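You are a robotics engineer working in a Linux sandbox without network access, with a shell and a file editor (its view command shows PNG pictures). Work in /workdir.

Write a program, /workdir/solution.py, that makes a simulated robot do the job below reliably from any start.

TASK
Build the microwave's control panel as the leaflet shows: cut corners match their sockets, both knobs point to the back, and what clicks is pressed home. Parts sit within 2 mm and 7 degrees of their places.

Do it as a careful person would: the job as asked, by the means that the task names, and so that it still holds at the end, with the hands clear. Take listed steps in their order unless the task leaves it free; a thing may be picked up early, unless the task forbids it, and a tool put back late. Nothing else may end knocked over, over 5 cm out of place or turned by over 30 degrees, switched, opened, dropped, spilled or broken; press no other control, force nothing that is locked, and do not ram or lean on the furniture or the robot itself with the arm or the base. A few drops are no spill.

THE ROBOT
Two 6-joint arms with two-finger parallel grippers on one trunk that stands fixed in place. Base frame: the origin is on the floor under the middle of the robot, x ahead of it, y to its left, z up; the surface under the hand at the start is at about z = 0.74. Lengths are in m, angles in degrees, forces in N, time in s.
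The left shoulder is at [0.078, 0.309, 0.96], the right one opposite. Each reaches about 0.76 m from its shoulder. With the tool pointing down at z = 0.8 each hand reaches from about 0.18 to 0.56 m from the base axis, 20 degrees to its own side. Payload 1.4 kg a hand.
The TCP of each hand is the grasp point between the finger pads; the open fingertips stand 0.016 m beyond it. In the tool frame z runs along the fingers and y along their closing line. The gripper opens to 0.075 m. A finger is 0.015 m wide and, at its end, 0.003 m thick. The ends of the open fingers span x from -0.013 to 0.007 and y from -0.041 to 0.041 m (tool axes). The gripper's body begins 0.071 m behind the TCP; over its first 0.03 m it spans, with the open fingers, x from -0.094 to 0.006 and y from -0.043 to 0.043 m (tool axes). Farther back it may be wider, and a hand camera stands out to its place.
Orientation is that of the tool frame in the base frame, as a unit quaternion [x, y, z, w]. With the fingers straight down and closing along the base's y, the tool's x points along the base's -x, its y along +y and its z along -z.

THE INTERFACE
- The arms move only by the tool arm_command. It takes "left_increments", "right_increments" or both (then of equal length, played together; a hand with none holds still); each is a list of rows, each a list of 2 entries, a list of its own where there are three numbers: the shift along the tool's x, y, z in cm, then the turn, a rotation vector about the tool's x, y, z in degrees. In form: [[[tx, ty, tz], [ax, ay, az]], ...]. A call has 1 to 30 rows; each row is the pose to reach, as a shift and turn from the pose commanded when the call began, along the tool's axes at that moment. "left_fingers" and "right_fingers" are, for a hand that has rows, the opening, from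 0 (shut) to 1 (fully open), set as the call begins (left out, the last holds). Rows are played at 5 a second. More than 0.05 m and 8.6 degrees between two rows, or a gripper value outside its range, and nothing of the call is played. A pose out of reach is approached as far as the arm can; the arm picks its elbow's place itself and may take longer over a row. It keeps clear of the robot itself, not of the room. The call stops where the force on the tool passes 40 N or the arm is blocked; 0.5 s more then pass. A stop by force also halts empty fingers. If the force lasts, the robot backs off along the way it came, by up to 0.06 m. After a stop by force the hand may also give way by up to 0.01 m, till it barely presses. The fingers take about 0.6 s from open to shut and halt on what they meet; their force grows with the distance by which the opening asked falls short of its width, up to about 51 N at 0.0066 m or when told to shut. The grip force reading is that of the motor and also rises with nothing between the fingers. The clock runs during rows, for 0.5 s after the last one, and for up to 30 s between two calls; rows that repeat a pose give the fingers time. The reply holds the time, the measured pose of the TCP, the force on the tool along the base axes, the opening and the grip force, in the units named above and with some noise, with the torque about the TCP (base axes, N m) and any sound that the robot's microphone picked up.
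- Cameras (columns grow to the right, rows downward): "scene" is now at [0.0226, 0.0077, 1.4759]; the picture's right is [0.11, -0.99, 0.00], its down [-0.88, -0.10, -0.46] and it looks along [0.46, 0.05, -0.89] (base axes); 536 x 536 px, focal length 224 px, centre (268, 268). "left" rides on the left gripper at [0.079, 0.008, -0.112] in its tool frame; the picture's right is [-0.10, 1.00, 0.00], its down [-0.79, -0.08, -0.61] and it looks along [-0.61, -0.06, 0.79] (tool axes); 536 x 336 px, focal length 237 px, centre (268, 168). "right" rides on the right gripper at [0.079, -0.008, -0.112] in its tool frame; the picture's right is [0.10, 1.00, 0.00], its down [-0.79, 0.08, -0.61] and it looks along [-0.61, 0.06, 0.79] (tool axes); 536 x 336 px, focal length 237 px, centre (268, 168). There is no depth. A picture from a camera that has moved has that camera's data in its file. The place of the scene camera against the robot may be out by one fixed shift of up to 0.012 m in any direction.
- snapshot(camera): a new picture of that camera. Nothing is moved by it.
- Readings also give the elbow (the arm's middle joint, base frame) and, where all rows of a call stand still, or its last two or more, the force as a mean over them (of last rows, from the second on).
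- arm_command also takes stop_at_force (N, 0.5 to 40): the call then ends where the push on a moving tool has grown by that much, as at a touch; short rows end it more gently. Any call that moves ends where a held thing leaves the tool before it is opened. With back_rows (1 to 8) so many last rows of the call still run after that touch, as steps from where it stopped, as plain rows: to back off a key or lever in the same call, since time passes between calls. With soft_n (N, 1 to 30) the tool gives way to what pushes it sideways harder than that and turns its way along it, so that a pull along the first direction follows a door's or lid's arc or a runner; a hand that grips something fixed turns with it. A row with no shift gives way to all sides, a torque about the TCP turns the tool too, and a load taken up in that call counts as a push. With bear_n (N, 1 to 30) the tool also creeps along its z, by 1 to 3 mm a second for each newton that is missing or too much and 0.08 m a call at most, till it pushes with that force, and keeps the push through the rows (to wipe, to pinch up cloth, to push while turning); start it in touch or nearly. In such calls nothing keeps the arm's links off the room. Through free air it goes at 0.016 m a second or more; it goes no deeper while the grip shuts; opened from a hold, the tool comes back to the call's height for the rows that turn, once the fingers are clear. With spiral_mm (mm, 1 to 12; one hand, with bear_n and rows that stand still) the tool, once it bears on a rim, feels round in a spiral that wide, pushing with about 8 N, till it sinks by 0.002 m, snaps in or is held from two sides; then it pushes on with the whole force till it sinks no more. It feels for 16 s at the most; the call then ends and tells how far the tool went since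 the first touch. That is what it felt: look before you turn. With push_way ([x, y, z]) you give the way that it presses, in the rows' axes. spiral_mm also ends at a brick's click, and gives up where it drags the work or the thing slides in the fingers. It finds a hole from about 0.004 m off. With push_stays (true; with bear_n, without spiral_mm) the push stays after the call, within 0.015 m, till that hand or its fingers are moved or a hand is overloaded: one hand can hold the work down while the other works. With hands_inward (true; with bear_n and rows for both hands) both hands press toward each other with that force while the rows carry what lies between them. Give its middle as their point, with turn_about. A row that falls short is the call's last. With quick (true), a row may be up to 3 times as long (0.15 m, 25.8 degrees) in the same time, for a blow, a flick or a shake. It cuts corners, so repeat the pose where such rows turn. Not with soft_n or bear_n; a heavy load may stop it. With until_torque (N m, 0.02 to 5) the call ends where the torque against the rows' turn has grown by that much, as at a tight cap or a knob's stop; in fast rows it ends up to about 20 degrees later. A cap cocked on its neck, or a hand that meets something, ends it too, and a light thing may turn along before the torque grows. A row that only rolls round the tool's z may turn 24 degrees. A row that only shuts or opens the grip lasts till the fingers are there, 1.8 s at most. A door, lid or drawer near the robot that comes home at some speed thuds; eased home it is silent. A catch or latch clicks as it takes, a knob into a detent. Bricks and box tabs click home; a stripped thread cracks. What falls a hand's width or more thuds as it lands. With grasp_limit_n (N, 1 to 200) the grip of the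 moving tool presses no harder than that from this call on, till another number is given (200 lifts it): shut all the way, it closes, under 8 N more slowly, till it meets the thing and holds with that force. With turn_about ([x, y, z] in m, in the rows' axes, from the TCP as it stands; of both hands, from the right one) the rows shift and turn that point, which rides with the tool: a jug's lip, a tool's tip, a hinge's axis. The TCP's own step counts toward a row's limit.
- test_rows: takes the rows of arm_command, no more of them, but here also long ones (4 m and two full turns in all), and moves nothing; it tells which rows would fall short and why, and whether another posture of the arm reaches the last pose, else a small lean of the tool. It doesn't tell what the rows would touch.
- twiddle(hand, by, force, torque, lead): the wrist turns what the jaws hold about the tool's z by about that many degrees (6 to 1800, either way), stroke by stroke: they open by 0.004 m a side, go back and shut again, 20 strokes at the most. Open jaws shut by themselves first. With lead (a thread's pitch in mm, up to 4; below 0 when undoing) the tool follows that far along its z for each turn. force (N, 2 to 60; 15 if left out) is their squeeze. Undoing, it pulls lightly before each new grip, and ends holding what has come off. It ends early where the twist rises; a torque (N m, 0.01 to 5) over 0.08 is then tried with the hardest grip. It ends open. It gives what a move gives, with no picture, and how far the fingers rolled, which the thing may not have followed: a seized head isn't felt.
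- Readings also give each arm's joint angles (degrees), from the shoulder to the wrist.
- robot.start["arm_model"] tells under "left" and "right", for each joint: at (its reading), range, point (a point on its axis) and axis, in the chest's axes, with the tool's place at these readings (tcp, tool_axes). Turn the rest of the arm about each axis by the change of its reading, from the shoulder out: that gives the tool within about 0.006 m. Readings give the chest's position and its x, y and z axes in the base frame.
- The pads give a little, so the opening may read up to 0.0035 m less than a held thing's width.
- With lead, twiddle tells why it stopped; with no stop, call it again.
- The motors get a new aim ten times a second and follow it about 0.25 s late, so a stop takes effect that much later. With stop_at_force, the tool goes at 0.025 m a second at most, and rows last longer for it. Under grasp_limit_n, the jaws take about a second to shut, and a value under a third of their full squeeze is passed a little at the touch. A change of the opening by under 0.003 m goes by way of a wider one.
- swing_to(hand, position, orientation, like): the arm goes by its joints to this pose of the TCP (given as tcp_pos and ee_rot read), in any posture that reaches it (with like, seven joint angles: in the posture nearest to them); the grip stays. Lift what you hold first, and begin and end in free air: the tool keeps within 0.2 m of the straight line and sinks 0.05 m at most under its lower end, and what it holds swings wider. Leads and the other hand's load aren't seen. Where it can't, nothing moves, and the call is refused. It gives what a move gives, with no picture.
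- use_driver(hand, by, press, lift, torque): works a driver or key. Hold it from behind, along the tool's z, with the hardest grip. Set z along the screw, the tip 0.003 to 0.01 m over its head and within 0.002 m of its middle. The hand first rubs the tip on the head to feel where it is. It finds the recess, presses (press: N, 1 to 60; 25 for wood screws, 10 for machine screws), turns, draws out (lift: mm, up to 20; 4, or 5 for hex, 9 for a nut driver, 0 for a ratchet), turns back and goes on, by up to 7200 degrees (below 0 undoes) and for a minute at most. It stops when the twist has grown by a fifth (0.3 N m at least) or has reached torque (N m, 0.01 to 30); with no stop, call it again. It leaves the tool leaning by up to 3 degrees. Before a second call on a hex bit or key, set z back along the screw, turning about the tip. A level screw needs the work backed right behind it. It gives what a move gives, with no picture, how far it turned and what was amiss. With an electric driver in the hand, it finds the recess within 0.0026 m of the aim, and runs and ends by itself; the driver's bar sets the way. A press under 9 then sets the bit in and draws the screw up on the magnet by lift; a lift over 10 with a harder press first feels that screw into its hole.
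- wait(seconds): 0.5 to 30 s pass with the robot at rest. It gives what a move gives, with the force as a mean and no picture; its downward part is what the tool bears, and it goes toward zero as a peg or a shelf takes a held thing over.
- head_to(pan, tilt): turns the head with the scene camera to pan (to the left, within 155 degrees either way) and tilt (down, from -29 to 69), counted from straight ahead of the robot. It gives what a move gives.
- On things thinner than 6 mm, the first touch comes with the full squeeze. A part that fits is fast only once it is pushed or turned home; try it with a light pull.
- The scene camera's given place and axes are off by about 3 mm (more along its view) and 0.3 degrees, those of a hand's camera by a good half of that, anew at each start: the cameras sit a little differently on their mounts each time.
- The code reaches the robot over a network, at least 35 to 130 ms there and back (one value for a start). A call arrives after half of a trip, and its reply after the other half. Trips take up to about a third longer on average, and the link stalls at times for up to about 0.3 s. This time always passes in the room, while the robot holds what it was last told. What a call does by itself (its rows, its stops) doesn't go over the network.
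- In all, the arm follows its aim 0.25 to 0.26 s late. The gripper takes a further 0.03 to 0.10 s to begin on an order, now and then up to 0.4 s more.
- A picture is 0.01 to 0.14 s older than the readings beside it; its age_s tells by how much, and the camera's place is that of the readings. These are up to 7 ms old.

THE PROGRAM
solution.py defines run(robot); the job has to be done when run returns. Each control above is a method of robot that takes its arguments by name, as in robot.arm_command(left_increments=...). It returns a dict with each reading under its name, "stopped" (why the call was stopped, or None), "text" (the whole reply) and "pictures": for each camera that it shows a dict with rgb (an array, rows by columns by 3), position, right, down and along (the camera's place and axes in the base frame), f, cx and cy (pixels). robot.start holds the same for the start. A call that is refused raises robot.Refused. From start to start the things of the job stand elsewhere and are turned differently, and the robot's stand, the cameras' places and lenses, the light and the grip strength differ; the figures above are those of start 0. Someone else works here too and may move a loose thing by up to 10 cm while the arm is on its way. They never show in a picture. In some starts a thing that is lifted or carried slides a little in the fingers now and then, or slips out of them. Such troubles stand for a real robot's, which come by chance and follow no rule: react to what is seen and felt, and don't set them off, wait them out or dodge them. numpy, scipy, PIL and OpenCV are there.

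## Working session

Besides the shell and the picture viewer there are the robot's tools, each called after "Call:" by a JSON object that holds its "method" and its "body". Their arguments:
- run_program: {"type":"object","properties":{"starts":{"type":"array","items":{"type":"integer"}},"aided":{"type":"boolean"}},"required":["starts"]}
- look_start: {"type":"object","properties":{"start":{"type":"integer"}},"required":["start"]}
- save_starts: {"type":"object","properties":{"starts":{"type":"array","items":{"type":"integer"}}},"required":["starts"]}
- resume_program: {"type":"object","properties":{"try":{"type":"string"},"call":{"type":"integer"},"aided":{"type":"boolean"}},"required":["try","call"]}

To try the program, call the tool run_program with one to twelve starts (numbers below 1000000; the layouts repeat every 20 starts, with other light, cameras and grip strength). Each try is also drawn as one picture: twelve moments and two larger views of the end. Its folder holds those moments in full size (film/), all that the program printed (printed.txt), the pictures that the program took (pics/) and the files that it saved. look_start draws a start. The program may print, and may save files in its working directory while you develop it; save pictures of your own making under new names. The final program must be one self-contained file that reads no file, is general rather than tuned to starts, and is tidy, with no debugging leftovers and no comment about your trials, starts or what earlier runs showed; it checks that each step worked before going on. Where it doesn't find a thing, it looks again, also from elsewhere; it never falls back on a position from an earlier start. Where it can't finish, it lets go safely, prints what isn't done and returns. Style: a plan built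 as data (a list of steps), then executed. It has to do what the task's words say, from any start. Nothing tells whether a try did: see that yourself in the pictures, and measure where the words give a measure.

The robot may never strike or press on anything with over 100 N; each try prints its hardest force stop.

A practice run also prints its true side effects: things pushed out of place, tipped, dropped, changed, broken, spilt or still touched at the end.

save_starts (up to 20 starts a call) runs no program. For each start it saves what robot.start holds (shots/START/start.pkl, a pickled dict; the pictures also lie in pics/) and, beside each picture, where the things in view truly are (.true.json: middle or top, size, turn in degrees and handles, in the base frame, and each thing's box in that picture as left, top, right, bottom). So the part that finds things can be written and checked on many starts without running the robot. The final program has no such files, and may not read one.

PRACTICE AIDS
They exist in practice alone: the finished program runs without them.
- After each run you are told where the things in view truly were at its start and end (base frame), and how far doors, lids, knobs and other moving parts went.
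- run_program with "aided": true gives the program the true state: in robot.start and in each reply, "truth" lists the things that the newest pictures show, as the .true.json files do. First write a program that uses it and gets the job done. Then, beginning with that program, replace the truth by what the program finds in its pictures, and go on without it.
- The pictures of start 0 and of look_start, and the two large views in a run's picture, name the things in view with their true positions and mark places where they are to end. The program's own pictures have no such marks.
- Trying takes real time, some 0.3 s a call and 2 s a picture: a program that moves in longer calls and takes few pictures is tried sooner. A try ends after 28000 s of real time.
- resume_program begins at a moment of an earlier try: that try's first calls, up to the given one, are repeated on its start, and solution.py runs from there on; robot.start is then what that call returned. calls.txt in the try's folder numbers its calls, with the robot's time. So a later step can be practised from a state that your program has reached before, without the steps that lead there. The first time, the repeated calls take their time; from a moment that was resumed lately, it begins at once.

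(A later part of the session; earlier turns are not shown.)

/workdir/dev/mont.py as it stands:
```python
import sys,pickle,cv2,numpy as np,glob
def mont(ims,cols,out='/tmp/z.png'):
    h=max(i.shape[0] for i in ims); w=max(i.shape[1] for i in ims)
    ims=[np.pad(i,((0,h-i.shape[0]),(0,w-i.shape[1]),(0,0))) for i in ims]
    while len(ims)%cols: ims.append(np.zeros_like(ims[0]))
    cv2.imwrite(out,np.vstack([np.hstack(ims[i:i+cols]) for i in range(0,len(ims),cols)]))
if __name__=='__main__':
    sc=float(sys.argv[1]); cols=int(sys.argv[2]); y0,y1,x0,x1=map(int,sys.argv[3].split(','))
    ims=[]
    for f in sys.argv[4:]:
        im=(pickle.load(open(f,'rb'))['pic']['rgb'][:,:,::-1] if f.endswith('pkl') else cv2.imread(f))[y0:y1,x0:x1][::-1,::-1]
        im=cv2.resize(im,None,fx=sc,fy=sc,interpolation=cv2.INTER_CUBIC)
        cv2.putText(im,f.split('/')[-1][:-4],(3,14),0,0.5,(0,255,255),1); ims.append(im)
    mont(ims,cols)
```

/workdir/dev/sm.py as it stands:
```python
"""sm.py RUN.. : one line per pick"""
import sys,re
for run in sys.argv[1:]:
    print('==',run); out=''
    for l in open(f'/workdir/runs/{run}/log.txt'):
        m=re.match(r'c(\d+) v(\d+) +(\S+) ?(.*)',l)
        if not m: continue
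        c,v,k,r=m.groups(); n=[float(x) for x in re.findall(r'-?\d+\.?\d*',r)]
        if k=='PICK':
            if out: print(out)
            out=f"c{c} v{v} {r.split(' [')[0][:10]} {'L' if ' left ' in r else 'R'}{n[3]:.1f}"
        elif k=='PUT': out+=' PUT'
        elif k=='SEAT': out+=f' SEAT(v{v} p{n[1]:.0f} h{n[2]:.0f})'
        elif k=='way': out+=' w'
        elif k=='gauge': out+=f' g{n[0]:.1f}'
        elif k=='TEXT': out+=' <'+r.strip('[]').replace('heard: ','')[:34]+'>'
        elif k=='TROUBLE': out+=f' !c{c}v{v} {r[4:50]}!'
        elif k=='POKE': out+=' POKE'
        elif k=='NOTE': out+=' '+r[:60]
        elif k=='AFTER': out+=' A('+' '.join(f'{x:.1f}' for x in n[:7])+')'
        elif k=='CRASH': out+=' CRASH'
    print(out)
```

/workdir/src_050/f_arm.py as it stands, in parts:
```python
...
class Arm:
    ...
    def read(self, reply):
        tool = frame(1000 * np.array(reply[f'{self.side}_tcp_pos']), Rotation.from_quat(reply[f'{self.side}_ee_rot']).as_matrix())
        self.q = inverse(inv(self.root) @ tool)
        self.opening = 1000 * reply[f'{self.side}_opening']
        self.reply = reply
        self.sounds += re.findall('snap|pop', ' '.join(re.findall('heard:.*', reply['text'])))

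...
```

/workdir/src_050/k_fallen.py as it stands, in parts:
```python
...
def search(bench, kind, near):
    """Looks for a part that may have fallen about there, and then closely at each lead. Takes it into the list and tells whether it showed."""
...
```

Call:
{"method": "run_program", "body": {"starts": [231,232,233,234,235,236,237,238,239,249,255,259]}}

```text
start 231: the program ran to its end; ended at 1119 s after 885 calls; force stops 0; side effects: none; picture: runs/051_start231/film.png
truly, at the start (base frame, m): power selector middle [0.418, 0.16, 0.758], turned 35.0 degrees; clockwork timer middle [0.664, 0.129, 0.758], turned -178.0 degrees; stop keycap middle [0.51, -0.255, 0.751], turned -148.0 degrees; start keycap middle [0.464, -0.276, 0.751], turned -113.0 degrees; door plunger middle [0.517, -0.458, 0.756], turned 142.0 degrees; display module middle [0.658, 0.225, 0.749], turned 119.0 degrees; relay middle [0.328, -0.032, 0.748], turned -11.0 degrees; buzzer middle [0.378, 0.017, 0.747], turned -175.0 degrees; line fuse middle [0.553, 0.317, 0.755], turned -78.0 degrees; microswitch middle [0.431, -0.318, 0.748], turned -149.0 degrees; microswitch middle [0.573, -0.262, 0.748], turned -149.0 degrees; fascia middle [0.628, -0.07, 0.748], turned 73.0 degrees; display bezel middle [0.287, -0.136, 0.746], turned -117.0 degrees; small knob middle [0.395, -0.115, 0.749], turned 30.0 degrees; large knob middle [0.319, -0.242, 0.749], turned 178.0 degrees; grooved block middle [0.553, 0.317, 0.747], turned -78.0 degrees
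truly, at the end (base frame, m): clockwork timer middle [0.505, -0.034, 0.774], turned -90.0 degrees; stop keycap middle [0.505, -0.094, 0.777], turned -90.0 degrees; start keycap middle [0.505, -0.118, 0.777], turned -90.0 degrees; door plunger middle [0.505, -0.146, 0.772], turned -90.0 degrees; fascia middle [0.505, -0.02, 0.772], turned -90.0 degrees; display bezel middle [0.505, 0.094, 0.783], turned -90.0 degrees; small knob middle [0.505, 0.024, 0.79], turned -91.0 degrees; large knob middle [0.505, -0.034, 0.79], turned -91.0 degrees; grooved block middle [0.553, 0.319, 0.747], turned -79.0 degrees
The panel is built.

start 232: the program ran to its end; ended at 963 s after 735 calls; force stops 0; side effects: none; picture: runs/051_start232/film.png
truly, at the start (base frame, m): power selector middle [0.654, 0.36, 0.758], turned -29.0 degrees; clockwork timer middle [0.65, 0.296, 0.758], turned -98.0 degrees; stop keycap middle [0.405, -0.279, 0.751], turned -68.0 degrees; start keycap middle [0.548, -0.208, 0.751], turned -116.0 degrees; door plunger middle [0.28, -0.031, 0.756], turned 99.0 degrees; display module middle [0.36, 0.419, 0.749], turned 68.0 degrees; relay middle [0.464, 0.5, 0.748], turned 169.0 degrees; line fuse middle [0.369, 0.348, 0.755], turned -75.0 degrees; microswitch middle [0.318, 0.15, 0.748], turned 78.0 degrees; microswitch middle [0.26, 0.025, 0.748], turned -102.0 degrees; fascia middle [0.624, 0.06, 0.748], turned -78.0 degrees; display bezel middle [0.385, 0.15, 0.746], turned -171.0 degrees; small knob middle [0.334, -0.082, 0.749], turned -130.0 degrees; large knob middle [0.605, -0.168, 0.749], turned -13.0 degrees; grooved block middle [0.369, 0.348, 0.747], turned -75.0 degrees
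truly, at the end (base frame, m): clockwork timer middle [0.505, 0.066, 0.774], turned -90.0 degrees; stop keycap middle [0.505, 0.006, 0.777], turned 90.0 degrees; start keycap middle [0.505, -0.018, 0.777], turned -90.0 degrees; door plunger middle [0.505, -0.046, 0.772], turned 90.0 degrees; fascia middle [0.505, 0.08, 0.772], turned -90.0 degrees; display bezel middle [0.505, 0.194, 0.783], turned 90.0 degrees; small knob middle [0.505, 0.124, 0.79], turned -90.0 degrees; large knob middle [0.505, 0.066, 0.79], turned -90.0 degrees; grooved block middle [0.369, 0.348, 0.747], turned -75.0 degrees
The panel is built.

start 233: the program ran to its end; ended at 1083 s after 880 calls; force stops 0; side effects: none; picture: runs/051_start233/film.png
truly, at the start (base frame, m): power selector middle [0.384, 0.114, 0.758], turned 130.0 degrees; clockwork timer middle [0.385, 0.225, 0.758], turned -128.0 degrees; stop keycap middle [0.28, -0.016, 0.751], turned 110.0 degrees; start keycap middle [0.558, -0.123, 0.751], turned -144.0 degrees; door plunger middle [0.552, -0.222, 0.756], turned 9.0 degrees; display module middle [0.541, 0.385, 0.749], turned -133.0 degrees; relay middle [0.492, 0.499, 0.748], turned -80.0 degrees; microswitch middle [0.43, -0.278, 0.748], turned 10.0 degrees; microswitch middle [0.276, -0.228, 0.748], turned 146.0 degrees; fascia middle [0.599, 0.072, 0.748], turned -94.0 degrees; display bezel middle [0.496, -0.399, 0.746], turned -93.0 degrees; small knob middle [0.475, -0.3, 0.749], turned -150.0 degrees; large knob middle [0.565, -0.343, 0.749], turned 85.0 degrees; grooved block middle [0.533, 0.315, 0.747], turned -70.0 degrees
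truly, at the end (base frame, m): stop keycap middle [0.505, 0.006, 0.777], turned 90.0 degrees; start keycap middle [0.505, -0.018, 0.777], turned -90.0 degrees; door plunger middle [0.505, -0.046, 0.772], turned 90.0 degrees; fascia middle [0.505, 0.08, 0.772], turned -90.0 degrees; display bezel middle [0.505, 0.194, 0.783], turned -90.0 degrees; small knob middle [0.505, 0.124, 0.79], turned -90.0 degrees; large knob middle [0.505, 0.066, 0.79], turned -91.0 degrees; grooved block middle [0.533, 0.315, 0.747], turned -70.0 degrees
The panel is built.

start 234: the program ran to its end; ended at 1006 s after 791 calls; force stops 0; side effects: none; picture: runs/051_start234/film.png
truly, at the start (base frame, m): power selector middle [0.276, 0.195, 0.758], turned 127.0 degrees; stop keycap middle [0.519, -0.166, 0.751], turned 131.0 degrees; start keycap middle [0.391, -0.056, 0.751], turned 125.0 degrees; door plunger middle [0.485, -0.104, 0.756], turned -73.0 degrees; display module middle [0.289, 0.441, 0.749], turned -62.0 degrees; relay middle [0.726, 0.365, 0.748], turned -68.0 degrees; buzzer middle [0.394, 0.128, 0.747], turned 172.0 degrees; line fuse middle [0.475, 0.466, 0.755], turned -96.0 degrees; microswitch middle [0.261, -0.211, 0.748], turned 29.0 degrees; fascia middle [0.43, 0.349, 0.748], turned -176.0 degrees; display bezel middle [0.407, 0.075, 0.746], turned -15.0 degrees; small knob middle [0.23, 0.066, 0.749], turned -28.0 degrees; large knob middle [0.334, 0.002, 0.749], turned -172.0 degrees; grooved block middle [0.475, 0.466, 0.747], turned -96.0 degrees
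truly, at the end (base frame, m): stop keycap middle [0.505, 0.056, 0.777], turned -90.0 degrees; start keycap middle [0.505, 0.032, 0.777], turned 90.0 degrees; door plunger middle [0.505, 0.004, 0.772], turned -90.0 degrees; fascia middle [0.505, 0.13, 0.772], turned -90.0 degrees; display bezel middle [0.505, 0.244, 0.783], turned -91.0 degrees; small knob middle [0.505, 0.174, 0.79], turned -90.0 degrees; large knob middle [0.505, 0.116, 0.79], turned -90.0 degrees; grooved block middle [0.475, 0.466, 0.747], turned -96.0 degrees
The panel is built.

start 235: the program ran to its end; ended at 1429 s after 1087 calls; force stops 0; side effects: none; picture: runs/051_start235/film.png
truly, at the start (base frame, m): power selector middle [0.723, 0.305, 0.758], turned 105.0 degrees; clockwork timer middle [0.573, 0.189, 0.758], turned 69.0 degrees; stop keycap middle [0.429, -0.347, 0.751], turned -134.0 degrees; start keycap middle [0.588, -0.396, 0.751], turned 122.0 degrees; door plunger middle [0.412, -0.044, 0.756], turned -69.0 degrees; display module middle [0.435, 0.114, 0.749], turned -65.0 degrees; relay middle [0.48, 0.0, 0.748], turned 72.0 degrees; buzzer middle [0.385, 0.146, 0.747], turned -166.0 degrees; line fuse middle [0.446, 0.266, 0.755], turned -56.0 degrees; microswitch middle [0.467, -0.186, 0.748], turned 177.0 degrees; fascia middle [0.709, -0.046, 0.748], turned -102.0 degrees; display bezel middle [0.471, -0.055, 0.746], turned 84.0 degrees; small knob middle [0.602, -0.325, 0.749], turned -85.0 degrees; large knob middle [0.501, -0.317, 0.749], turned -26.0 degrees; grooved block middle [0.446, 0.266, 0.747], turned -56.0 degrees
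truly, at the end (base frame, m): power selector middle [0.555, -0.026, 0.774], turned -90.0 degrees; clockwork timer middle [0.555, -0.084, 0.774], turned -90.0 degrees; stop keycap middle [0.555, -0.144, 0.777], turned -90.0 degrees; door plunger middle [0.555, -0.196, 0.772], turned -90.0 degrees; display module middle [0.555, 0.044, 0.765], turned -89.0 degrees; fascia middle [0.555, -0.07, 0.772], turned -90.0 degrees; display bezel middle [0.555, 0.044, 0.783], turned 90.0 degrees; small knob middle [0.555, -0.026, 0.79], turned -91.0 degrees; grooved block middle [0.446, 0.266, 0.747], turned -55.0 degrees
The panel is built.

start 236: the program ran to its end; ended at 1154 s after 885 calls; force stops 0; side effects: none; picture: runs/051_start236/film.png
truly, at the start (base frame, m): power selector middle [0.41, -0.072, 0.758], turned -161.0 degrees; clockwork timer middle [0.617, 0.231, 0.758], turned 46.0 degrees; stop keycap middle [0.267, -0.358, 0.751], turned 10.0 degrees; start keycap middle [0.628, -0.348, 0.751], turned -94.0 degrees; door plunger middle [0.564, -0.348, 0.756], turned 87.0 degrees; display module middle [0.524, 0.18, 0.749], turned -176.0 degrees; relay middle [0.418, -0.207, 0.748], turned -87.0 degrees; buzzer middle [0.338, 0.061, 0.747], turned 93.0 degrees; line fuse middle [0.326, 0.11, 0.755], turned -66.0 degrees; microswitch middle [0.578, 0.02, 0.748], turned 179.0 degrees; microswitch middle [0.707, -0.315, 0.748], turned 135.0 degrees; fascia middle [0.675, -0.111, 0.748], turned 92.0 degrees; display bezel middle [0.608, -0.535, 0.746], turned 44.0 degrees; small knob middle [0.382, -0.156, 0.749], turned 23.0 degrees; large knob middle [0.512, -0.42, 0.749], turned -148.0 degrees; grooved block middle [0.326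, 0.11, 0.747], turned -66.0 degrees
truly, at the end (base frame, m): power selector middle [0.505, -0.026, 0.774], turned -90.0 degrees; clockwork timer middle [0.505, -0.084, 0.774], turned -90.0 degrees; stop keycap middle [0.505, -0.144, 0.777], turned 90.0 degrees; start keycap middle [0.505, -0.168, 0.777], turned -90.0 degrees; door plunger middle [0.505, -0.196, 0.772], turned -90.0 degrees; buzzer middle [0.505, -0.12, 0.763], turned 14.0 degrees; line fuse middle [0.505, -0.052, 0.765], turned 90.0 degrees; microswitch middle [0.505, -0.168, 0.764], turned -90.0 degrees; fascia middle [0.505, -0.07, 0.772], turned -90.0 degrees; display bezel middle [0.505, 0.044, 0.783], turned 89.0 degrees; small knob middle [0.505, -0.026, 0.79], turned -90.0 degrees; large knob middle [0.505, -0.084, 0.79], turned -90.0 degrees
The panel is built.

start 237: the program ran to its end; ended at 1014 s after 824 calls; force stops 0; side effects: none; picture: runs/051_start237/film.png
truly, at the start (base frame, m): power selector middle [0.375, 0.084, 0.758], turned -132.0 degrees; clockwork timer middle [0.368, 0.013, 0.758], turned -47.0 degrees; stop keycap middle [0.425, -0.274, 0.751], turned -88.0 degrees; start keycap middle [0.597, -0.304, 0.751], turned -47.0 degrees; door plunger middle [0.579, -0.423, 0.756], turned 39.0 degrees; display module middle [0.211, 0.137, 0.749], turned -44.0 degrees; relay middle [0.389, 0.413, 0.748], turned 60.0 degrees; buzzer middle [0.596, 0.428, 0.747], turned -13.0 degrees; line fuse middle [0.522, 0.32, 0.755], turned -51.0 degrees; fascia middle [0.597, -0.101, 0.748], turned -87.0 degrees; display bezel middle [0.374, -0.119, 0.746], turned 67.0 degrees; small knob middle [0.556, -0.365, 0.749], turned -8.0 degrees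; large knob middle [0.446, -0.043, 0.749], turned 166.0 degrees; grooved block middle [0.522, 0.32, 0.747], turned -51.0 degrees
truly, at the end (base frame, m): power selector middle [0.505, 0.024, 0.774], turned -90.0 degrees; clockwork timer middle [0.505, -0.034, 0.774], turned -90.0 degrees; stop keycap middle [0.505, -0.094, 0.777], turned -90.0 degrees; start keycap middle [0.505, -0.118, 0.777], turned 90.0 degrees; door plunger middle [0.505, -0.146, 0.772], turned 90.0 degrees; display module middle [0.505, 0.094, 0.765], turned -90.0 degrees; fascia middle [0.505, -0.02, 0.772], turned -90.0 degrees; display bezel middle [0.505, 0.094, 0.783], turned 91.0 degrees; small knob middle [0.505, 0.024, 0.79], turned -90.0 degrees; large knob middle [0.505, -0.034, 0.79], turned -90.0 degrees; grooved block middle [0.522, 0.32, 0.747], turned -51.0 degrees
The panel is built.

start 238: the program ran to its end; ended at 689 s after 524 calls; force stops 0; side effects: none; picture: runs/051_start238/film.png
truly, at the start (base frame, m): power selector middle [0.48, 0.47, 0.758], turned 130.0 degrees; clockwork timer middle [0.564, 0.352, 0.758], turned 108.0 degrees; stop keycap middle [0.484, -0.167, 0.751], turned 156.0 degrees; start keycap middle [0.382, -0.138, 0.751], turned -7.0 degrees; door plunger middle [0.363, -0.027, 0.756], turned -145.0 degrees; display module middle [0.391, 0.097, 0.749], turned 86.0 degrees; relay middle [0.33, 0.275, 0.748], turned 82.0 degrees; buzzer middle [0.416, 0.17, 0.747], turned 18.0 degrees; line fuse middle [0.42, 0.381, 0.755], turned -50.0 degrees; microswitch middle [0.671, 0.029, 0.748], turned 11.0 degrees; microswitch middle [0.321, -0.284, 0.748], turned 159.0 degrees; fascia middle [0.611, 0.071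, 0.748], turned -88.0 degrees; display bezel middle [0.412, -0.21, 0.746], turned 169.0 degrees; small knob middle [0.432, -0.135, 0.749], turned -5.0 degrees; large knob middle [0.573, -0.19, 0.749], turned -156.0 degrees; grooved block middle [0.42, 0.381, 0.747], turned -50.0 degrees
truly, at the end (base frame, m): power selector middle [0.505, 0.124, 0.774], turned -90.0 degrees; clockwork timer middle [0.505, 0.066, 0.774], turned -91.0 degrees; stop keycap middle [0.484, -0.167, 0.751], turned 156.0 degrees; start keycap middle [0.382, -0.138, 0.751], turned -7.0 degrees; door plunger middle [0.363, -0.027, 0.756], turned -145.0 degrees; display module middle [0.505, 0.194, 0.765], turned -90.0 degrees; relay middle [0.505, 0.154, 0.765], turned -90.0 degrees; buzzer middle [0.505, 0.03, 0.763], turned -65.0 degrees; line fuse middle [0.505, 0.098, 0.765], turned -90.0 degrees; microswitch middle [0.671, 0.029, 0.748], turned 11.0 degrees; microswitch middle [0.321, -0.284, 0.748], turned 159.0 degrees; fascia middle [0.619, 0.157, 0.748], turned -89.0 degrees; display bezel middle [0.412, -0.21, 0.746], turned 169.0 degrees; small knob middle [0.432, -0.135, 0.749], turned -5.0 degrees; large knob middle [0.573, -0.19, 0.749], turned -156.0 degrees; grooved block middle [0.42, 0.38, 0.747], turned -50.0 degrees
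Giving up: the microswitch could not be fitted.
Not done: the microswitch is not fitted; the microswitch is not fitted; the door plunger i

start 239: the program ran to its end; ended at 1213 s after 953 calls; force stops 0; side effects: none; picture: runs/051_start239/film.png
truly, at the start (base frame, m): clockwork timer middle [0.414, 0.081, 0.758], turned -140.0 degrees; stop keycap middle [0.409, -0.344, 0.751], turned -97.0 degrees; start keycap middle [0.503, -0.305, 0.751], turned 81.0 degrees; door plunger middle [0.744, -0.329, 0.756], turned -62.0 degrees; display module middle [0.764, 0.272, 0.749], turned 111.0 degrees; relay middle [0.525, 0.426, 0.748], turned 30.0 degrees; buzzer middle [0.397, 0.375, 0.747], turned 124.0 degrees; line fuse middle [0.4, 0.226, 0.755], turned -120.0 degrees; microswitch middle [0.449, -0.137, 0.748], turned 173.0 degrees; microswitch middle [0.634, -0.373, 0.748], turned -159.0 degrees; fascia middle [0.645, -0.062, 0.748], turned -94.0 degrees; display bezel middle [0.417, -0.195, 0.746], turned -46.0 degrees; small knob middle [0.395, -0.477, 0.749], turned 103.0 degrees; large knob middle [0.464, -0.028, 0.749], turned 154.0 degrees; grooved block middle [0.4, 0.226, 0.747], turned -120.0 degrees
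truly, at the end (base frame, m): clockwork timer middle [0.555, -0.034, 0.774], turned -90.0 degrees; stop keycap middle [0.555, -0.094, 0.777], turned -90.0 degrees; start keycap middle [0.555, -0.118, 0.777], turned 90.0 degrees; door plunger middle [0.555, -0.146, 0.772], turned 90.0 degrees; fascia middle [0.555, -0.02, 0.772], turned -90.0 degrees; display bezel middle [0.555, 0.094, 0.783], turned -91.0 degrees; small knob middle [0.555, 0.024, 0.79], turned -90.0 degrees; large knob middle [0.555, -0.034, 0.79], turned -91.0 degrees; grooved block middle [0.4, 0.226, 0.747], turned -120.0 degrees
The panel is built.

start 249: the program ran to its end; ended at 1018 s after 827 calls; force stops 0; side effects: none; picture: runs/051_start249/film.png
truly, at the start (base frame, m): power selector middle [0.488, 0.436, 0.758], turned 77.0 degrees; clockwork timer middle [0.581, 0.277, 0.758], turned 0.0 degrees; stop keycap middle [0.391, -0.269, 0.751], turned -37.0 degrees; start keycap middle [0.435, 0.085, 0.751], turned -52.0 degrees; door plunger middle [0.496, -0.31, 0.756], turned -51.0 degrees; display module middle [0.279, 0.244, 0.749], turned -93.0 degrees; relay middle [0.347, 0.353, 0.748], turned -176.0 degrees; buzzer middle [0.575, 0.066, 0.747], turned -25.0 degrees; line fuse middle [0.405, 0.161, 0.755], turned -65.0 degrees; microswitch middle [0.565, -0.077, 0.748], turned 159.0 degrees; microswitch middle [0.704, -0.247, 0.748], turned 179.0 degrees; fascia middle [0.654, -0.048, 0.748], turned 86.0 degrees; display bezel middle [0.38, -0.113, 0.746], turned 112.0 degrees; small knob middle [0.65, -0.264, 0.749], turned -155.0 degrees; large knob middle [0.783, -0.246, 0.749], turned -65.0 degrees; grooved block middle [0.405, 0.161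, 0.747], turned -65.0 degrees
truly, at the end (base frame, m): power selector middle [0.505, 0.024, 0.774], turned -90.0 degrees; clockwork timer middle [0.505, -0.034, 0.774], turned -90.0 degrees; stop keycap middle [0.505, -0.094, 0.777], turned 90.0 degrees; door plunger middle [0.505, -0.146, 0.772], turned 90.0 degrees; fascia middle [0.505, -0.02, 0.772], turned -90.0 degrees; display bezel middle [0.505, 0.094, 0.783], turned 90.0 degrees; small knob middle [0.505, 0.024, 0.79], turned -91.0 degrees; large knob middle [0.505, -0.034, 0.79], turned -90.0 degrees
The panel is built.

start 255: the program ran to its end; ended at 1220 s after 920 calls; force stops 0; side effects: none; picture: runs/051_start255/film.png
truly, at the start (base frame, m): power selector middle [0.723, 0.305, 0.758], turned 105.0 degrees; clockwork timer middle [0.573, 0.189, 0.758], turned 69.0 degrees; stop keycap middle [0.429, -0.347, 0.751], turned -134.0 degrees; start keycap middle [0.588, -0.396, 0.751], turned 122.0 degrees; door plunger middle [0.412, -0.044, 0.756], turned -69.0 degrees; display module middle [0.435, 0.114, 0.749], turned -65.0 degrees; relay middle [0.48, 0.0, 0.748], turned 72.0 degrees; buzzer middle [0.385, 0.146, 0.747], turned -166.0 degrees; line fuse middle [0.446, 0.266, 0.755], turned -56.0 degrees; microswitch middle [0.467, -0.186, 0.748], turned 177.0 degrees; fascia middle [0.709, -0.046, 0.748], turned -102.0 degrees; display bezel middle [0.471, -0.055, 0.746], turned 84.0 degrees; small knob middle [0.602, -0.325, 0.749], turned -85.0 degrees; large knob middle [0.501, -0.317, 0.749], turned -26.0 degrees; grooved block middle [0.446, 0.266, 0.747], turned -56.0 degrees
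truly, at the end (base frame, m): power selector middle [0.555, -0.026, 0.774], turned -90.0 degrees; clockwork timer middle [0.555, -0.084, 0.774], turned -90.0 degrees; stop keycap middle [0.555, -0.144, 0.777], turned -90.0 degrees; display module middle [0.555, 0.044, 0.765], turned -89.0 degrees; fascia middle [0.555, -0.07, 0.772], turned -90.0 degrees; display bezel middle [0.555, 0.044, 0.783], turned 90.0 degrees; large knob middle [0.555, -0.084, 0.79], turned -90.0 degrees; grooved block middle [0.447, 0.266, 0.747], turned -56.0 degrees
The panel is built.

start 259: the program ran to its end; ended at 1146 s after 848 calls; force stops 0; side effects: none; picture: runs/051_start259/film.png
truly, at the start (base frame, m): power selector middle [0.546, 0.329, 0.758], turned -46.0 degrees; clockwork timer middle [0.414, 0.081, 0.758], turned -140.0 degrees; stop keycap middle [0.409, -0.344, 0.751], turned -97.0 degrees; start keycap middle [0.503, -0.305, 0.751], turned 81.0 degrees; door plunger middle [0.744, -0.329, 0.756], turned -62.0 degrees; display module middle [0.764, 0.272, 0.749], turned 111.0 degrees; relay middle [0.525, 0.426, 0.748], turned 30.0 degrees; buzzer middle [0.397, 0.375, 0.747], turned 124.0 degrees; line fuse middle [0.4, 0.226, 0.755], turned -120.0 degrees; microswitch middle [0.449, -0.137, 0.748], turned 173.0 degrees; microswitch middle [0.634, -0.373, 0.748], turned -159.0 degrees; fascia middle [0.645, -0.062, 0.748], turned -94.0 degrees; display bezel middle [0.417, -0.195, 0.746], turned -46.0 degrees; small knob middle [0.395, -0.477, 0.749], turned 103.0 degrees; large knob middle [0.464, -0.028, 0.749], turned 154.0 degrees; grooved block middle [0.4, 0.226, 0.747], turned -120.0 degrees
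truly, at the end (base frame, m): clockwork timer middle [0.555, -0.034, 0.774], turned -90.0 degrees; stop keycap middle [0.555, -0.094, 0.777], turned -90.0 degrees; start keycap middle [0.555, -0.118, 0.777], turned 90.0 degrees; door plunger middle [0.555, -0.146, 0.772], turned 90.0 degrees; fascia middle [0.555, -0.02, 0.772], turned -90.0 degrees; display bezel middle [0.555, 0.094, 0.783], turned -90.0 degrees; small knob middle [0.555, 0.024, 0.79], turned -91.0 degrees; large knob middle [0.555, -0.034, 0.79], turned -90.0 degrees
The panel is built.
```

```bash
cd /workdir && python3 dev/sm.py 051_start238 | sed "s/A([^)]*)//g" | tail -8 | cut -c1-400; tail -62 runs/051_start238/log.txt | grep -v anchor | cut -c1-250
```

```text
c329 v87 timer L0.4 SEAT(v92 p23 h-92) w 
c364 v96 selector L0.7 SEAT(v101 p9 h-92) w 
c400 v105 microswitc R6.2 !c404v106 right arm does not reach there!
c407 v106 fascia L1.0 !c410v107 fascia is not where it was!
c411 v107 fascia L1.0 !c427v112 fascia slipped out!
c428 v112 microswitc L8.9 !c435v114  sight of the microswitch!
c438 v114 microswitc R6.1 !c442v115 microswitch is not where it was! search microswitch [519.65 102.04 34.78] 3 [510.76 82.15 19. search microswitch [516.75 19.09 35.45] 3 [496.04 22.39 31.6 search microswitch [520.20 132.88 35.51] 1 [511.03 114.62 36 !c476v123 and can take the microswitch! search microswitch [495.91 84.20 28.04] 3 [498.82 87.38 27.7 search microswitch [492.26 26.84 30.45] 3 [495.
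c519 v132 microswitc L5.7 !c522v133 microswitch is not where it was!
c410 v107 PRINT Taking up the microswitch again: the fascia is not where it was.
c410 v107 TROUBLE the fascia is not where it was
c411 v107 PICK fascia [623.88 132.48] -90.00 left cost 1.02 width 24.20 opening 35.20 short 0.00 tip 9.50 pitch 23.00 heading -0.05
c415 v108   recognise fascia [-6.34 1.16 -0.28 0.17 0.06 0.02] 0.81 [0.27 0.64 0.27]
c415 v108   inspect [625.05 138.82 0.80] -89.98 0.81 []
c415 v108   settle [-3.32 -6.99 30.94]
c416 v108   settle [-4.82 -0.36 -4.79]
c417 v108   settle [0.83 0.94 -1.80]
c419 v109   track [-0.46 0.37 0.49 0.14 -0.02 -0.00] 0.81 z 1.30 tool [-5.56 0.58 -10.21 0.27 0.62 -0.00]
c419 v109   settle [0.57 0.48 11.90]
c420 v109   settle [1.22 0.22 1.14]
c421 v109   settle [1.11 0.26 1.03]
c422 v110   track [0.31 0.10 -0.08 0.08 -0.00 0.04] 0.78 z 1.23 tool [-1.72 0.64 -0.12 0.25 0.69 0.03]
c423 v110   gripped 22.60 59.90
c424 v111   in hand [0.07 0.41 -0.74 0.22 0.19 0.04] 0.78 opening 22.60
c427 v112 PRINT Taking up the microswitch again: the fascia slipped out.
c427 v112 TROUBLE the fascia slipped out
c428 v112 PICK microswitch [679.39 13.47] 7.74 left cost 8.89 width 12 opening 41.60 short 0.00 tip 6.50 pitch 53.00 heading -50.24
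c432 v113   inspect [673.29 7.20 2.75] 9.40 0.67 []
c432 v113   settle [7.46 7.79 30.24]
c433 v113   settle [0.80 0.20 2.60]
c435 v114   track [-1.12 0.46 0.92 0.28 -0.10 0.56] 0.37 z 3.66 tool [-13.30 1.52 -8.25 0.76 0.03 0.08]
c435 v114 PRINT Taking up the microswitch again: lost sight of the microswitch.
c435 v114 TROUBLE lost sight of the microswitch
c438 v114 PICK microswitch [673.29 7.20] 9.40 right cost 6.08 width 20 opening 43.00 short 0.00 tip 6.50 pitch 48.75 heading 19.62
c442 v115   recognise microswitch [1.59 3.01 -0.08 0.03 -0.01 1.05] 0.45 [0.39]
c442 v115   inspect [674.36 10.42 2.67] 10.45 0.45 []
c442 v115   saw fascia [629.31 141.26] -91.12 221.00 [0.66]
c442 v115 PRINT Taking up the microswitch again: the microswitch is not where it was.
c442 v115 TROUBLE the microswitch is not where it was
c459 v119 NOTE search microswitch [519.65 102.04 34.78] 3 [510.76 82.15 19.60] 103.29 -119.32 0.83 []
c472 v122 NOTE search microswitch [516.75 19.09 35.45] 3 [496.04 22.39 31.64] 138.18 83.64 0.70 []
c476 v123 NOTE search microswitch [520.20 132.88 35.51] 1 [511.03 114.62 36.19] 74.06 83.21 0.57 []
c476 v123 PRINT Taking up the microswitch again: no hand can take the microswitch.
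c476 v123 TROUBLE no hand can take the microswitch
c503 v129 NOTE search microswitch [495.91 84.20 28.04] 3 [498.82 87.38 27.76] 86.22 32.40 0.81 []
c516 v132 NOTE search microswitch [492.26 26.84 30.45] 3 [495.37 19.49 34.51] 36.98 -90.78 0.75 []
c519 v132 PICK microswitch [498.09 94.02] 32.40 left cost 5.73 width 20 opening 31.00 short 0.00 tip 6.50 pitch 63.82 heading -79.85
c522 v133   inspect [499.71 93.32 27.93] 63.89 0.54 []
c522 v133   saw fascia [623.25 138.03] -90.61 203.51 [0.63]
c522 v133 PRINT Taking up the microswitch again: the microswitch is not where it was.
c522 v133 TROUBLE the microswitch is not where it was
c522 v133 PRINT Giving up: the microswitch could not be fitted.
c524 v133 PRINT Not done: the microswitch is not fitted; the microswitch is not fitted; the door plunger is not fitted; the start keycap is not fitted; the stop keycap is not fitted; the fascia is not fitted; the bezel is not fitted; the small knob i
```

```bash
cd /workdir && grep -E "saw (microswitch|fascia)|gone (microswitch|fascia)" runs/051_start238/log.txt | cut -c1-120; awk -v a=399 -v b=411 '{c=substr($1,2)+0; if (c>=a&&c<=b) print}' runs/051_start238/log.txt | cut -c1-170; grep -h "PICK microswitch" runs/04[89]_start1[57]8/log.txt | cut -c1-170; python3 dev/show.py 051_start238 1 all 107 111 112 113 114 115 && cp /tmp/z.png /tmp/z1.png
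```

```text
c74 v20   saw fascia [612.24 52.95] -90.09 321.53 [0.82]
c74 v20   saw microswitch [670.98 8.04] 10.82 359.32 [0.59 0.69]
c86 v24   saw microswitch [672.08 8.64] 8.94 377.07 [0.36 0.69]
c89 v25   saw microswitch [671.96 9.72] 9.07 325.18 [0.23 0.74 0.29 0.15]
c106 v30   saw microswitch [308.41 -301.17] 157.12 395.02 [0.51 0.74]
c410 v107   saw fascia [623.88 132.48] -90.00 210.84 [0.69]
c442 v115   saw fascia [629.31 141.26] -91.12 221.00 [0.66]
c522 v133   saw fascia [623.25 138.03] -90.61 203.51 [0.63]
c400 v105 PICK microswitch [671.96 9.72] 9.07 right cost 6.17 width 20 opening 46.00 short 0.00 tip 6.50 pitch 48.00 heading 29.06
c404 v106   recognise microswitch [7.93 2.53 0.25 -0.06 -0.01 -1.33] 0.65 [0.48]
c404 v106   inspect [679.39 13.47 0.23] 7.74 0.65 []
c404 v106   settle [-5.41 -3.59 32.22]
c404 v106 PRINT Taking up the microswitch again: the right arm does not reach there.
c404 v106 TROUBLE the right arm does not reach there
c407 v106 PICK fascia [612.24 52.95] -90.09 left cost 1.02 width 24.20 opening 35.20 short 0.00 tip 9.50 pitch 23.00 heading -0.02
c410 v107   recognise fascia [-11.40 12.23 0.38 0.36 -0.06 -0.21] 0.48 [0.17 0.32 0.15]
c410 v107   inspect [624.49 64.33 0.38] -90.30 0.48 []
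c410 v107   saw fascia [623.88 132.48] -90.00 210.84 [0.69]
c410 v107 PRINT Taking up the microswitch again: the fascia is not where it was.
c410 v107 TROUBLE the fascia is not where it was
c411 v107 PICK fascia [623.88 132.48] -90.00 left cost 1.02 width 24.20 opening 35.20 short 0.00 tip 9.50 pitch 23.00 heading -0.05
c391 v104 PICK microswitch [671.80 8.54] 9.00 right cost 4.71 width 20 opening 43.00 short 0.00 tip 6.50 pitch 48.00 heading 18.99
c422 v111 PICK microswitch [689.34 16.57] 15.96 right cost 8.62 width 20 opening 46.00 short 0.00 tip 6.50 pitch 54.50 heading 35.77
c458 v116 PICK microswitch [675.50 11.63] 9.26 left cost 8.58 width 12 opening 41.60 short 0.00 tip 6.50 pitch 53.00 heading -48.80
c485 v122 PICK microswitch [570.65 -80.24] 29.90 right cost 0.42 width 20 opening 40.00 short 0.00 tip 6.50 pitch 23.00 heading 29.90
c515 v129 PICK microswitch [578.67 -81.02] 76.68 right cost 0.17 width 12 opening 32.00 short 0.00 tip 6.50 pitch 30.00 heading -13.32
c561 v139 PICK microswitch [307.29 -301.81] 155.91 right cost 0.01 width 12 opening 32.00 short 0.00 tip 6.50 pitch 16.00 heading 65.91
c376 v99 PICK microswitch [310.56 -294.77] 159.63 right cost 0.46 width 12 opening 32.00 short 0.00 tip 6.50 pitch 37.00 heading 69.62
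c397 v105 PICK microswitch [329.51 -282.02] 29.60 right cost 0.02 width 20 opening 40.00 short 0.00 tip 6.50 pitch 23.00 heading 29.60
c425 v112 PICK microswitch [672.16 8.97] 9.44 right cost 4.66 width 20 opening 43.00 short 0.00 tip 6.50 pitch 48.00 heading 19.43
c439 v114 PICK microswitch [678.98 12.62] 10.79 right cost 9.10 width 20 opening 49.60 short 0.00 tip 6.50 pitch 53.00 heading 42.84
c468 v120 PICK microswitch [571.02 -79.71] 30.42 right cost 0.82 width 20 opening 40.00 short 0.00 tip 6.50 pitch 23.00 heading 30.42
```

View /tmp/z1.png

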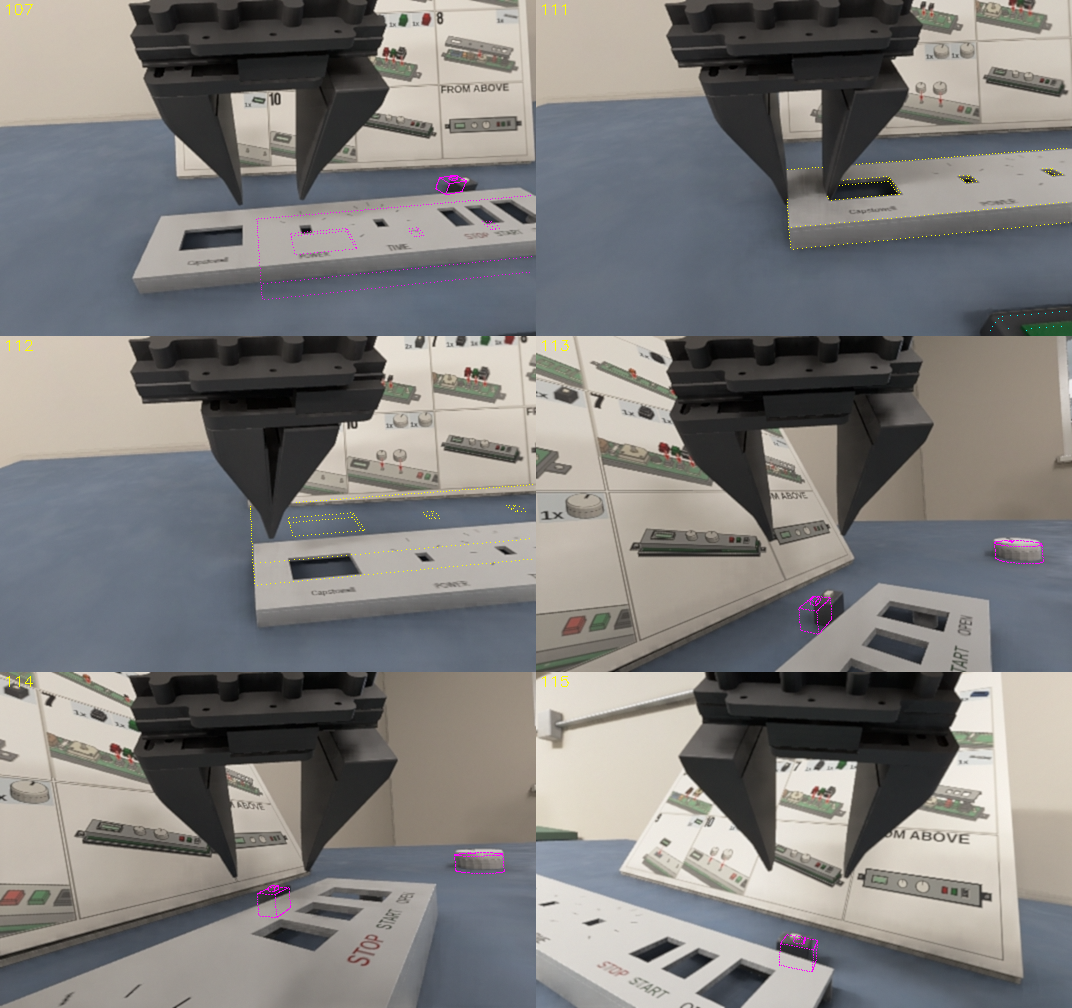

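```bash
cd /workdir && cat > /tmp/w.py <<'E'
import re,glob,numpy as np
# on-board finds and what became of them
for f in sorted(glob.glob('runs/04[3-9]_*/log.txt')+glob.glob('runs/05*/log.txt')):
    L=open(f).read().split('\n')
    for i,l in enumerate(L):
        m=re.search(r'NOTE search ([a-z ]+) \[.*?\] (\d) \[(.*?)\] (\S+) (\S+) (\S+) (.*)',l)
        if m and float(m[3].split()[2])>18 and float(m[6])>0.72 and m[1]!='fascia':
            nxt=[x.split(' ',2)[2].strip()[:34] for x in L[i+1:i+60] if re.search('inspect|gripped|TROUBLE',x)][:2]
            nxt=[re.sub(r'inspect.*','insp',x) for x in nxt]
            print(f[5:-8],m[1][:8],m[3],m[6],m[7][:50],nxt)
E
python3 /tmp/w.py | cut -c1-190
cat > /tmp/w2.py <<'E'
import re,glob,collections
C=collections.defaultdict(list)
for f in sorted(glob.glob('runs/04[689]_*/log.txt')+glob.glob('runs/05*/log.txt')):
    L=open(f).read().split('\n')
    for i,l in enumerate(L):
        m=re.search(r'PICK ([a-z ]+) \[(.*?)\] .* cost (\S+) .*pitch (\S+)',l)
        if m and float(m[4])>44:
            n=next(x for x in L[i+1:] if re.search(' PUT| SEAT|TROUBLE|set down',x))
            k=(int(f.split('start')[1][:-8])%20,m[1][:7],round(float(m[2].split()[0])/50)*50)
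            C[k].append(f'{float(m[3]):.0f}'+('!'+n.split('TROUBLE')[1].split()[-1][:5] if 'TROUBLE' in n else ''))
for k in sorted(C): print(k,*C[k])
E
python3 /tmp/w2.py
```

```text
043_start120 relay 513.27 6.76 28.12 0.85 [[relay [508.00 15.00 768.00] [754.00 782.00] 157. ['insp', 'gripped 15.00 51.60']
043_start120 display  601.45 112.70 19.66 0.74 [[module [595.00 124.00 760.00] [740.00 781.00] -7 ['TROUBLE no hand can take the displ', 'TROUBLE no hand can take the displ']
043_start121 microswi 499.74 -3.22 19.30 0.75 [] ['TROUBLE no hand can take the micro', 'TROUBLE no hand can take the micro']
043_start121 start ke 508.61 -35.44 30.82 0.84 [[keycap [512.00 -25.00 771.00] [756.00 785.00] -8 ['insp', 'gripped 19.10 59.40']
043_start123 relay 510.05 32.79 26.47 0.82 [[relay [501.00 37.00 767.00] [756.00 778.00] -94. ['insp', 'gripped 16.30 50.70']
043_start123 timer 506.01 -92.87 41.35 0.81 [[ timer [499.00 -88.00 782.00] [756.00 808.00] -9 ['insp', 'gripped 40.80 50.80']
043_start123 microswi 510.46 -152.72 26.49 0.75 [[buzzer [505.00 -120.00 763.00] [756.00 770.00] - ['insp', 'gripped 19.10 50.70']
043_start125 timer 503.48 20.75 24.34 0.80 [[ timer [500.00 13.00 764.00] [740.00 789.00] -90 ['insp', 'gripped 40.90 55.40']
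043_start127 door plu 528.82 -154.16 37.42 0.80 [[lunger [516.00 -136.00 777.00] [761.00 792.00] 9 ['insp', 'gripped 32.50 59.30']
043_start135 fuse 557.04 -27.77 23.29 0.86 [[e fuse [552.00 -36.00 763.00] [755.00 770.00] -1 ['insp', 'gripped 4.80 58.90']
043_start135 buzzer 536.44 -131.12 23.65 0.85 [[buzzer [530.00 -139.00 763.00] [756.00 770.00] 1 ['insp', 'gripped 14.50 59.00']
043_start135 display  564.03 34.72 35.76 0.75 [[module [561.00 27.00 776.00] [756.00 796.00] -57 ['insp', 'gripped 27.00 59.20']
043_start139 fuse 562.92 32.89 19.84 0.82 [[e fuse [556.00 27.00 759.00] [755.00 763.00] -80 ['insp', 'gripped 4.60 49.90']
043_start139 selector 566.54 31.29 38.13 0.73 [[lector [560.00 25.00 778.00] [757.00 799.00] -80 ['insp', 'gripped 32.80 49.80']
043_start139 microswi 541.41 -59.03 24.67 0.76 [[ timer [555.00 -34.00 774.00] [756.00 791.00] -9 ['insp', 'gripped 10.70 50.80']
044_start102 relay 491.52 121.71 29.60 1.29 [[relay [492.00 126.00 770.00] [761.00 778.00] -10 ['insp', 'gripped 15.00 59.40']
044_start102 bezel 507.13 142.33 42.81 1.04 [[ bezel [509.00 146.00 785.00] [780.00 791.00] -8 ['insp', 'gripped 50.80 60.00']
044_start104 microswi 519.02 -182.00 25.82 1.09 [[switch [502.00 -191.00 766.00] [756.00 776.00] 9 ['insp', 'gripped 11.10 49.90']
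044_start104 door plu 551.27 -212.25 33.17 1.01 [[lunger [536.00 -222.00 772.00] [750.00 795.00] 5 ['insp', 'gripped 23.10 49.60']
044_start106 buzzer 495.59 56.61 25.32 1.14 [[buzzer [490.00 36.00 766.00] [754.00 778.00] -11 ['insp', 'gripped 14.50 55.90']
044_start106 relay 516.49 180.67 30.45 1.28 [[relay [515.00 160.00 770.00] [761.00 778.00] -82 ['insp', 'gripped 15.00 56.10']
044_start106 timer 526.14 76.01 35.13 1.15 [[ timer [520.00 58.00 783.00] [760.00 806.00] -92 ['insp', 'gripped 41.20 55.90']
044_start106 selector 496.97 143.90 29.42 1.15 [[lector [495.00 125.00 777.00] [756.00 798.00] -9 ['insp', 'gripped 33.10 55.70']
044_start106 small kn 507.13 20.24 34.51 0.78 [[keycap [505.00 6.00 777.00] [766.00 788.00] 90.0 ['TROUBLE the small knob is nowhere ']
044_start106 small kn 517.07 -2.57 32.88 0.78 [[keycap [505.00 6.00 777.00] [766.00 788.00] 90.0 []
044_start109 door plu 647.68 24.74 34.12 0.73 [] ['TROUBLE the door plunger is nowher']
047_start140 microswi 506.71 -126.60 25.15 1.06 [[switch [505.00 -119.00 765.00] [757.00 773.00] - ['insp', 'gripped 25.00 50.70']
047_start140 door plu 530.40 -173.13 32.50 1.05 [[lunger [531.00 -165.00 772.00] [753.00 791.00] 9 ['insp', 'gripped 39.10 50.80']
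047_start141 fuse 508.00 71.97 19.10 1.18 [[e fuse [509.00 80.00 759.00] [755.00 764.00] 75. ['insp', 'TROUBLE the fingers do not get dow']
047_start141 fuse 503.56 69.46 19.09 1.17 [[e fuse [505.00 77.00 759.00] [755.00 764.00] 74. ['insp', 'gripped 4.60 60.20']
047_start141 small kn 494.54 76.30 48.80 0.90 [[ timer [505.00 66.00 774.00] [756.00 791.00] -90 ['insp', 'gripped 26.50 59.90']
047_start142 fuse 503.69 -85.03 19.31 0.91 [] ['insp', 'gripped 9.10 60.20']
047_start142 fuse 495.78 -33.04 28.17 0.73 [] ['insp', 'gripped 9.10 60.20']
047_start142 buzzer 645.35 -67.44 24.94 0.87 [] ['insp', 'gripped 0.00 46.20']
047_start142 buzzer 666.74 -53.01 23.37 0.89 [] ['insp', 'TROUBLE the buzzer is not where it']
047_start142 buzzer 631.99 -38.34 28.55 0.82 [] ['insp', 'TROUBLE the buzzer is not where it']
047_start142 buzzer 651.54 -57.13 19.56 0.91 [] ['insp', 'TROUBLE the buzzer is not where it']
047_start142 buzzer 652.81 -56.26 20.37 0.93 [] ['insp', 'TROUBLE the buzzer is not where it']
047_start144 stop key 609.90 -108.19 25.24 1.22 [[keycap [598.00 -119.00 764.00] [755.00 774.00] - ['insp', 'gripped 23.60 50.10']
047_start145 fuse 562.41 5.03 21.29 0.84 [] ['insp', 'gripped 5.20 54.80']
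047_start145 fuse 558.51 -66.21 23.80 0.87 [] ['insp', 'gripped 5.20 54.80']
047_start145 large kn 538.92 38.39 48.35 1.14 [[ timer [555.00 16.00 774.00] [756.00 791.00] -90 ['insp', 'gripped 36.90 55.00']
047_start146 buzzer 664.89 65.55 27.26 0.81 [] ['insp', 'TROUBLE the buzzer is not where it']
047_start146 buzzer 684.04 40.68 18.43 0.87 [] ['insp', 'TROUBLE lost sight of the buzzer']
047_start146 buzzer 682.42 39.15 18.32 0.86 [] ['insp', 'gripped 22.60 56.10']
047_start146 timer 516.27 90.28 31.05 1.16 [[ timer [509.00 68.00 779.00] [756.00 803.00] -11 ['insp', 'gripped 40.80 56.00']
047_start146 small kn 489.65 180.07 52.71 0.90 [[module [505.00 194.00 765.00] [756.00 774.00] -8 ['insp', 'gripped 26.70 55.80']
047_start147 timer 532.56 -47.01 32.50 1.13 [[ timer [511.00 -31.00 780.00] [756.00 805.00] -5 ['insp', 'gripped 41.00 59.40']
047_start147 microswi 502.97 -124.00 25.41 1.09 [[switch [487.00 -108.00 767.00] [756.00 778.00] 1 ['insp', 'gripped 18.80 58.80']
050_start226 microswi 495.43 117.16 23.01 0.74 [] ['insp', 'gripped 10.90 55.40']
051_start238 microswi 510.76 82.15 19.60 0.83 [] ['TROUBLE no hand can take the micro', 'insp']
051_start238 microswi 498.82 87.38 27.76 0.81 [] ['insp', 'TROUBLE the microswitch is not whe']
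051_start238 microswi 495.37 19.49 34.51 0.75 [] ['insp', 'TROUBLE the microswitch is not whe']
(0, 'bezel', 750) 5 5
(0, 'stop ke', 700) 6 7
(1, 'selecto', 750) 3 3
(3, 'buzzer', 700) 2 2
(8, 'stop ke', 300) 3
(9, 'large k', 750) 5!there 6 6!there 6!there 6!there 6
(9, 'large k', 800) 6!there 6!there 6 6 6!there 6 6 6!there 6
(10, 'stop ke', 700) 3 3
(14, 'relay', 750) 3
(15, 'selecto', 700) 3 3 3
(15, 'selecto', 750) 3
(16, 'microsw', 700) 4 4
(17, 'microsw', 750) 8 3 3
(18, 'microsw', 500) 6!was
(18, 'microsw', 650) 5!there 5!there 6!there 6!was
(18, 'microsw', 700) 9!micro 9 9 9!micro
(19, 'display', 750) 8 9 8 9 9 8 9 8
(19, 'door pl', 750) 6 7 7 7 7 7 7 6
```

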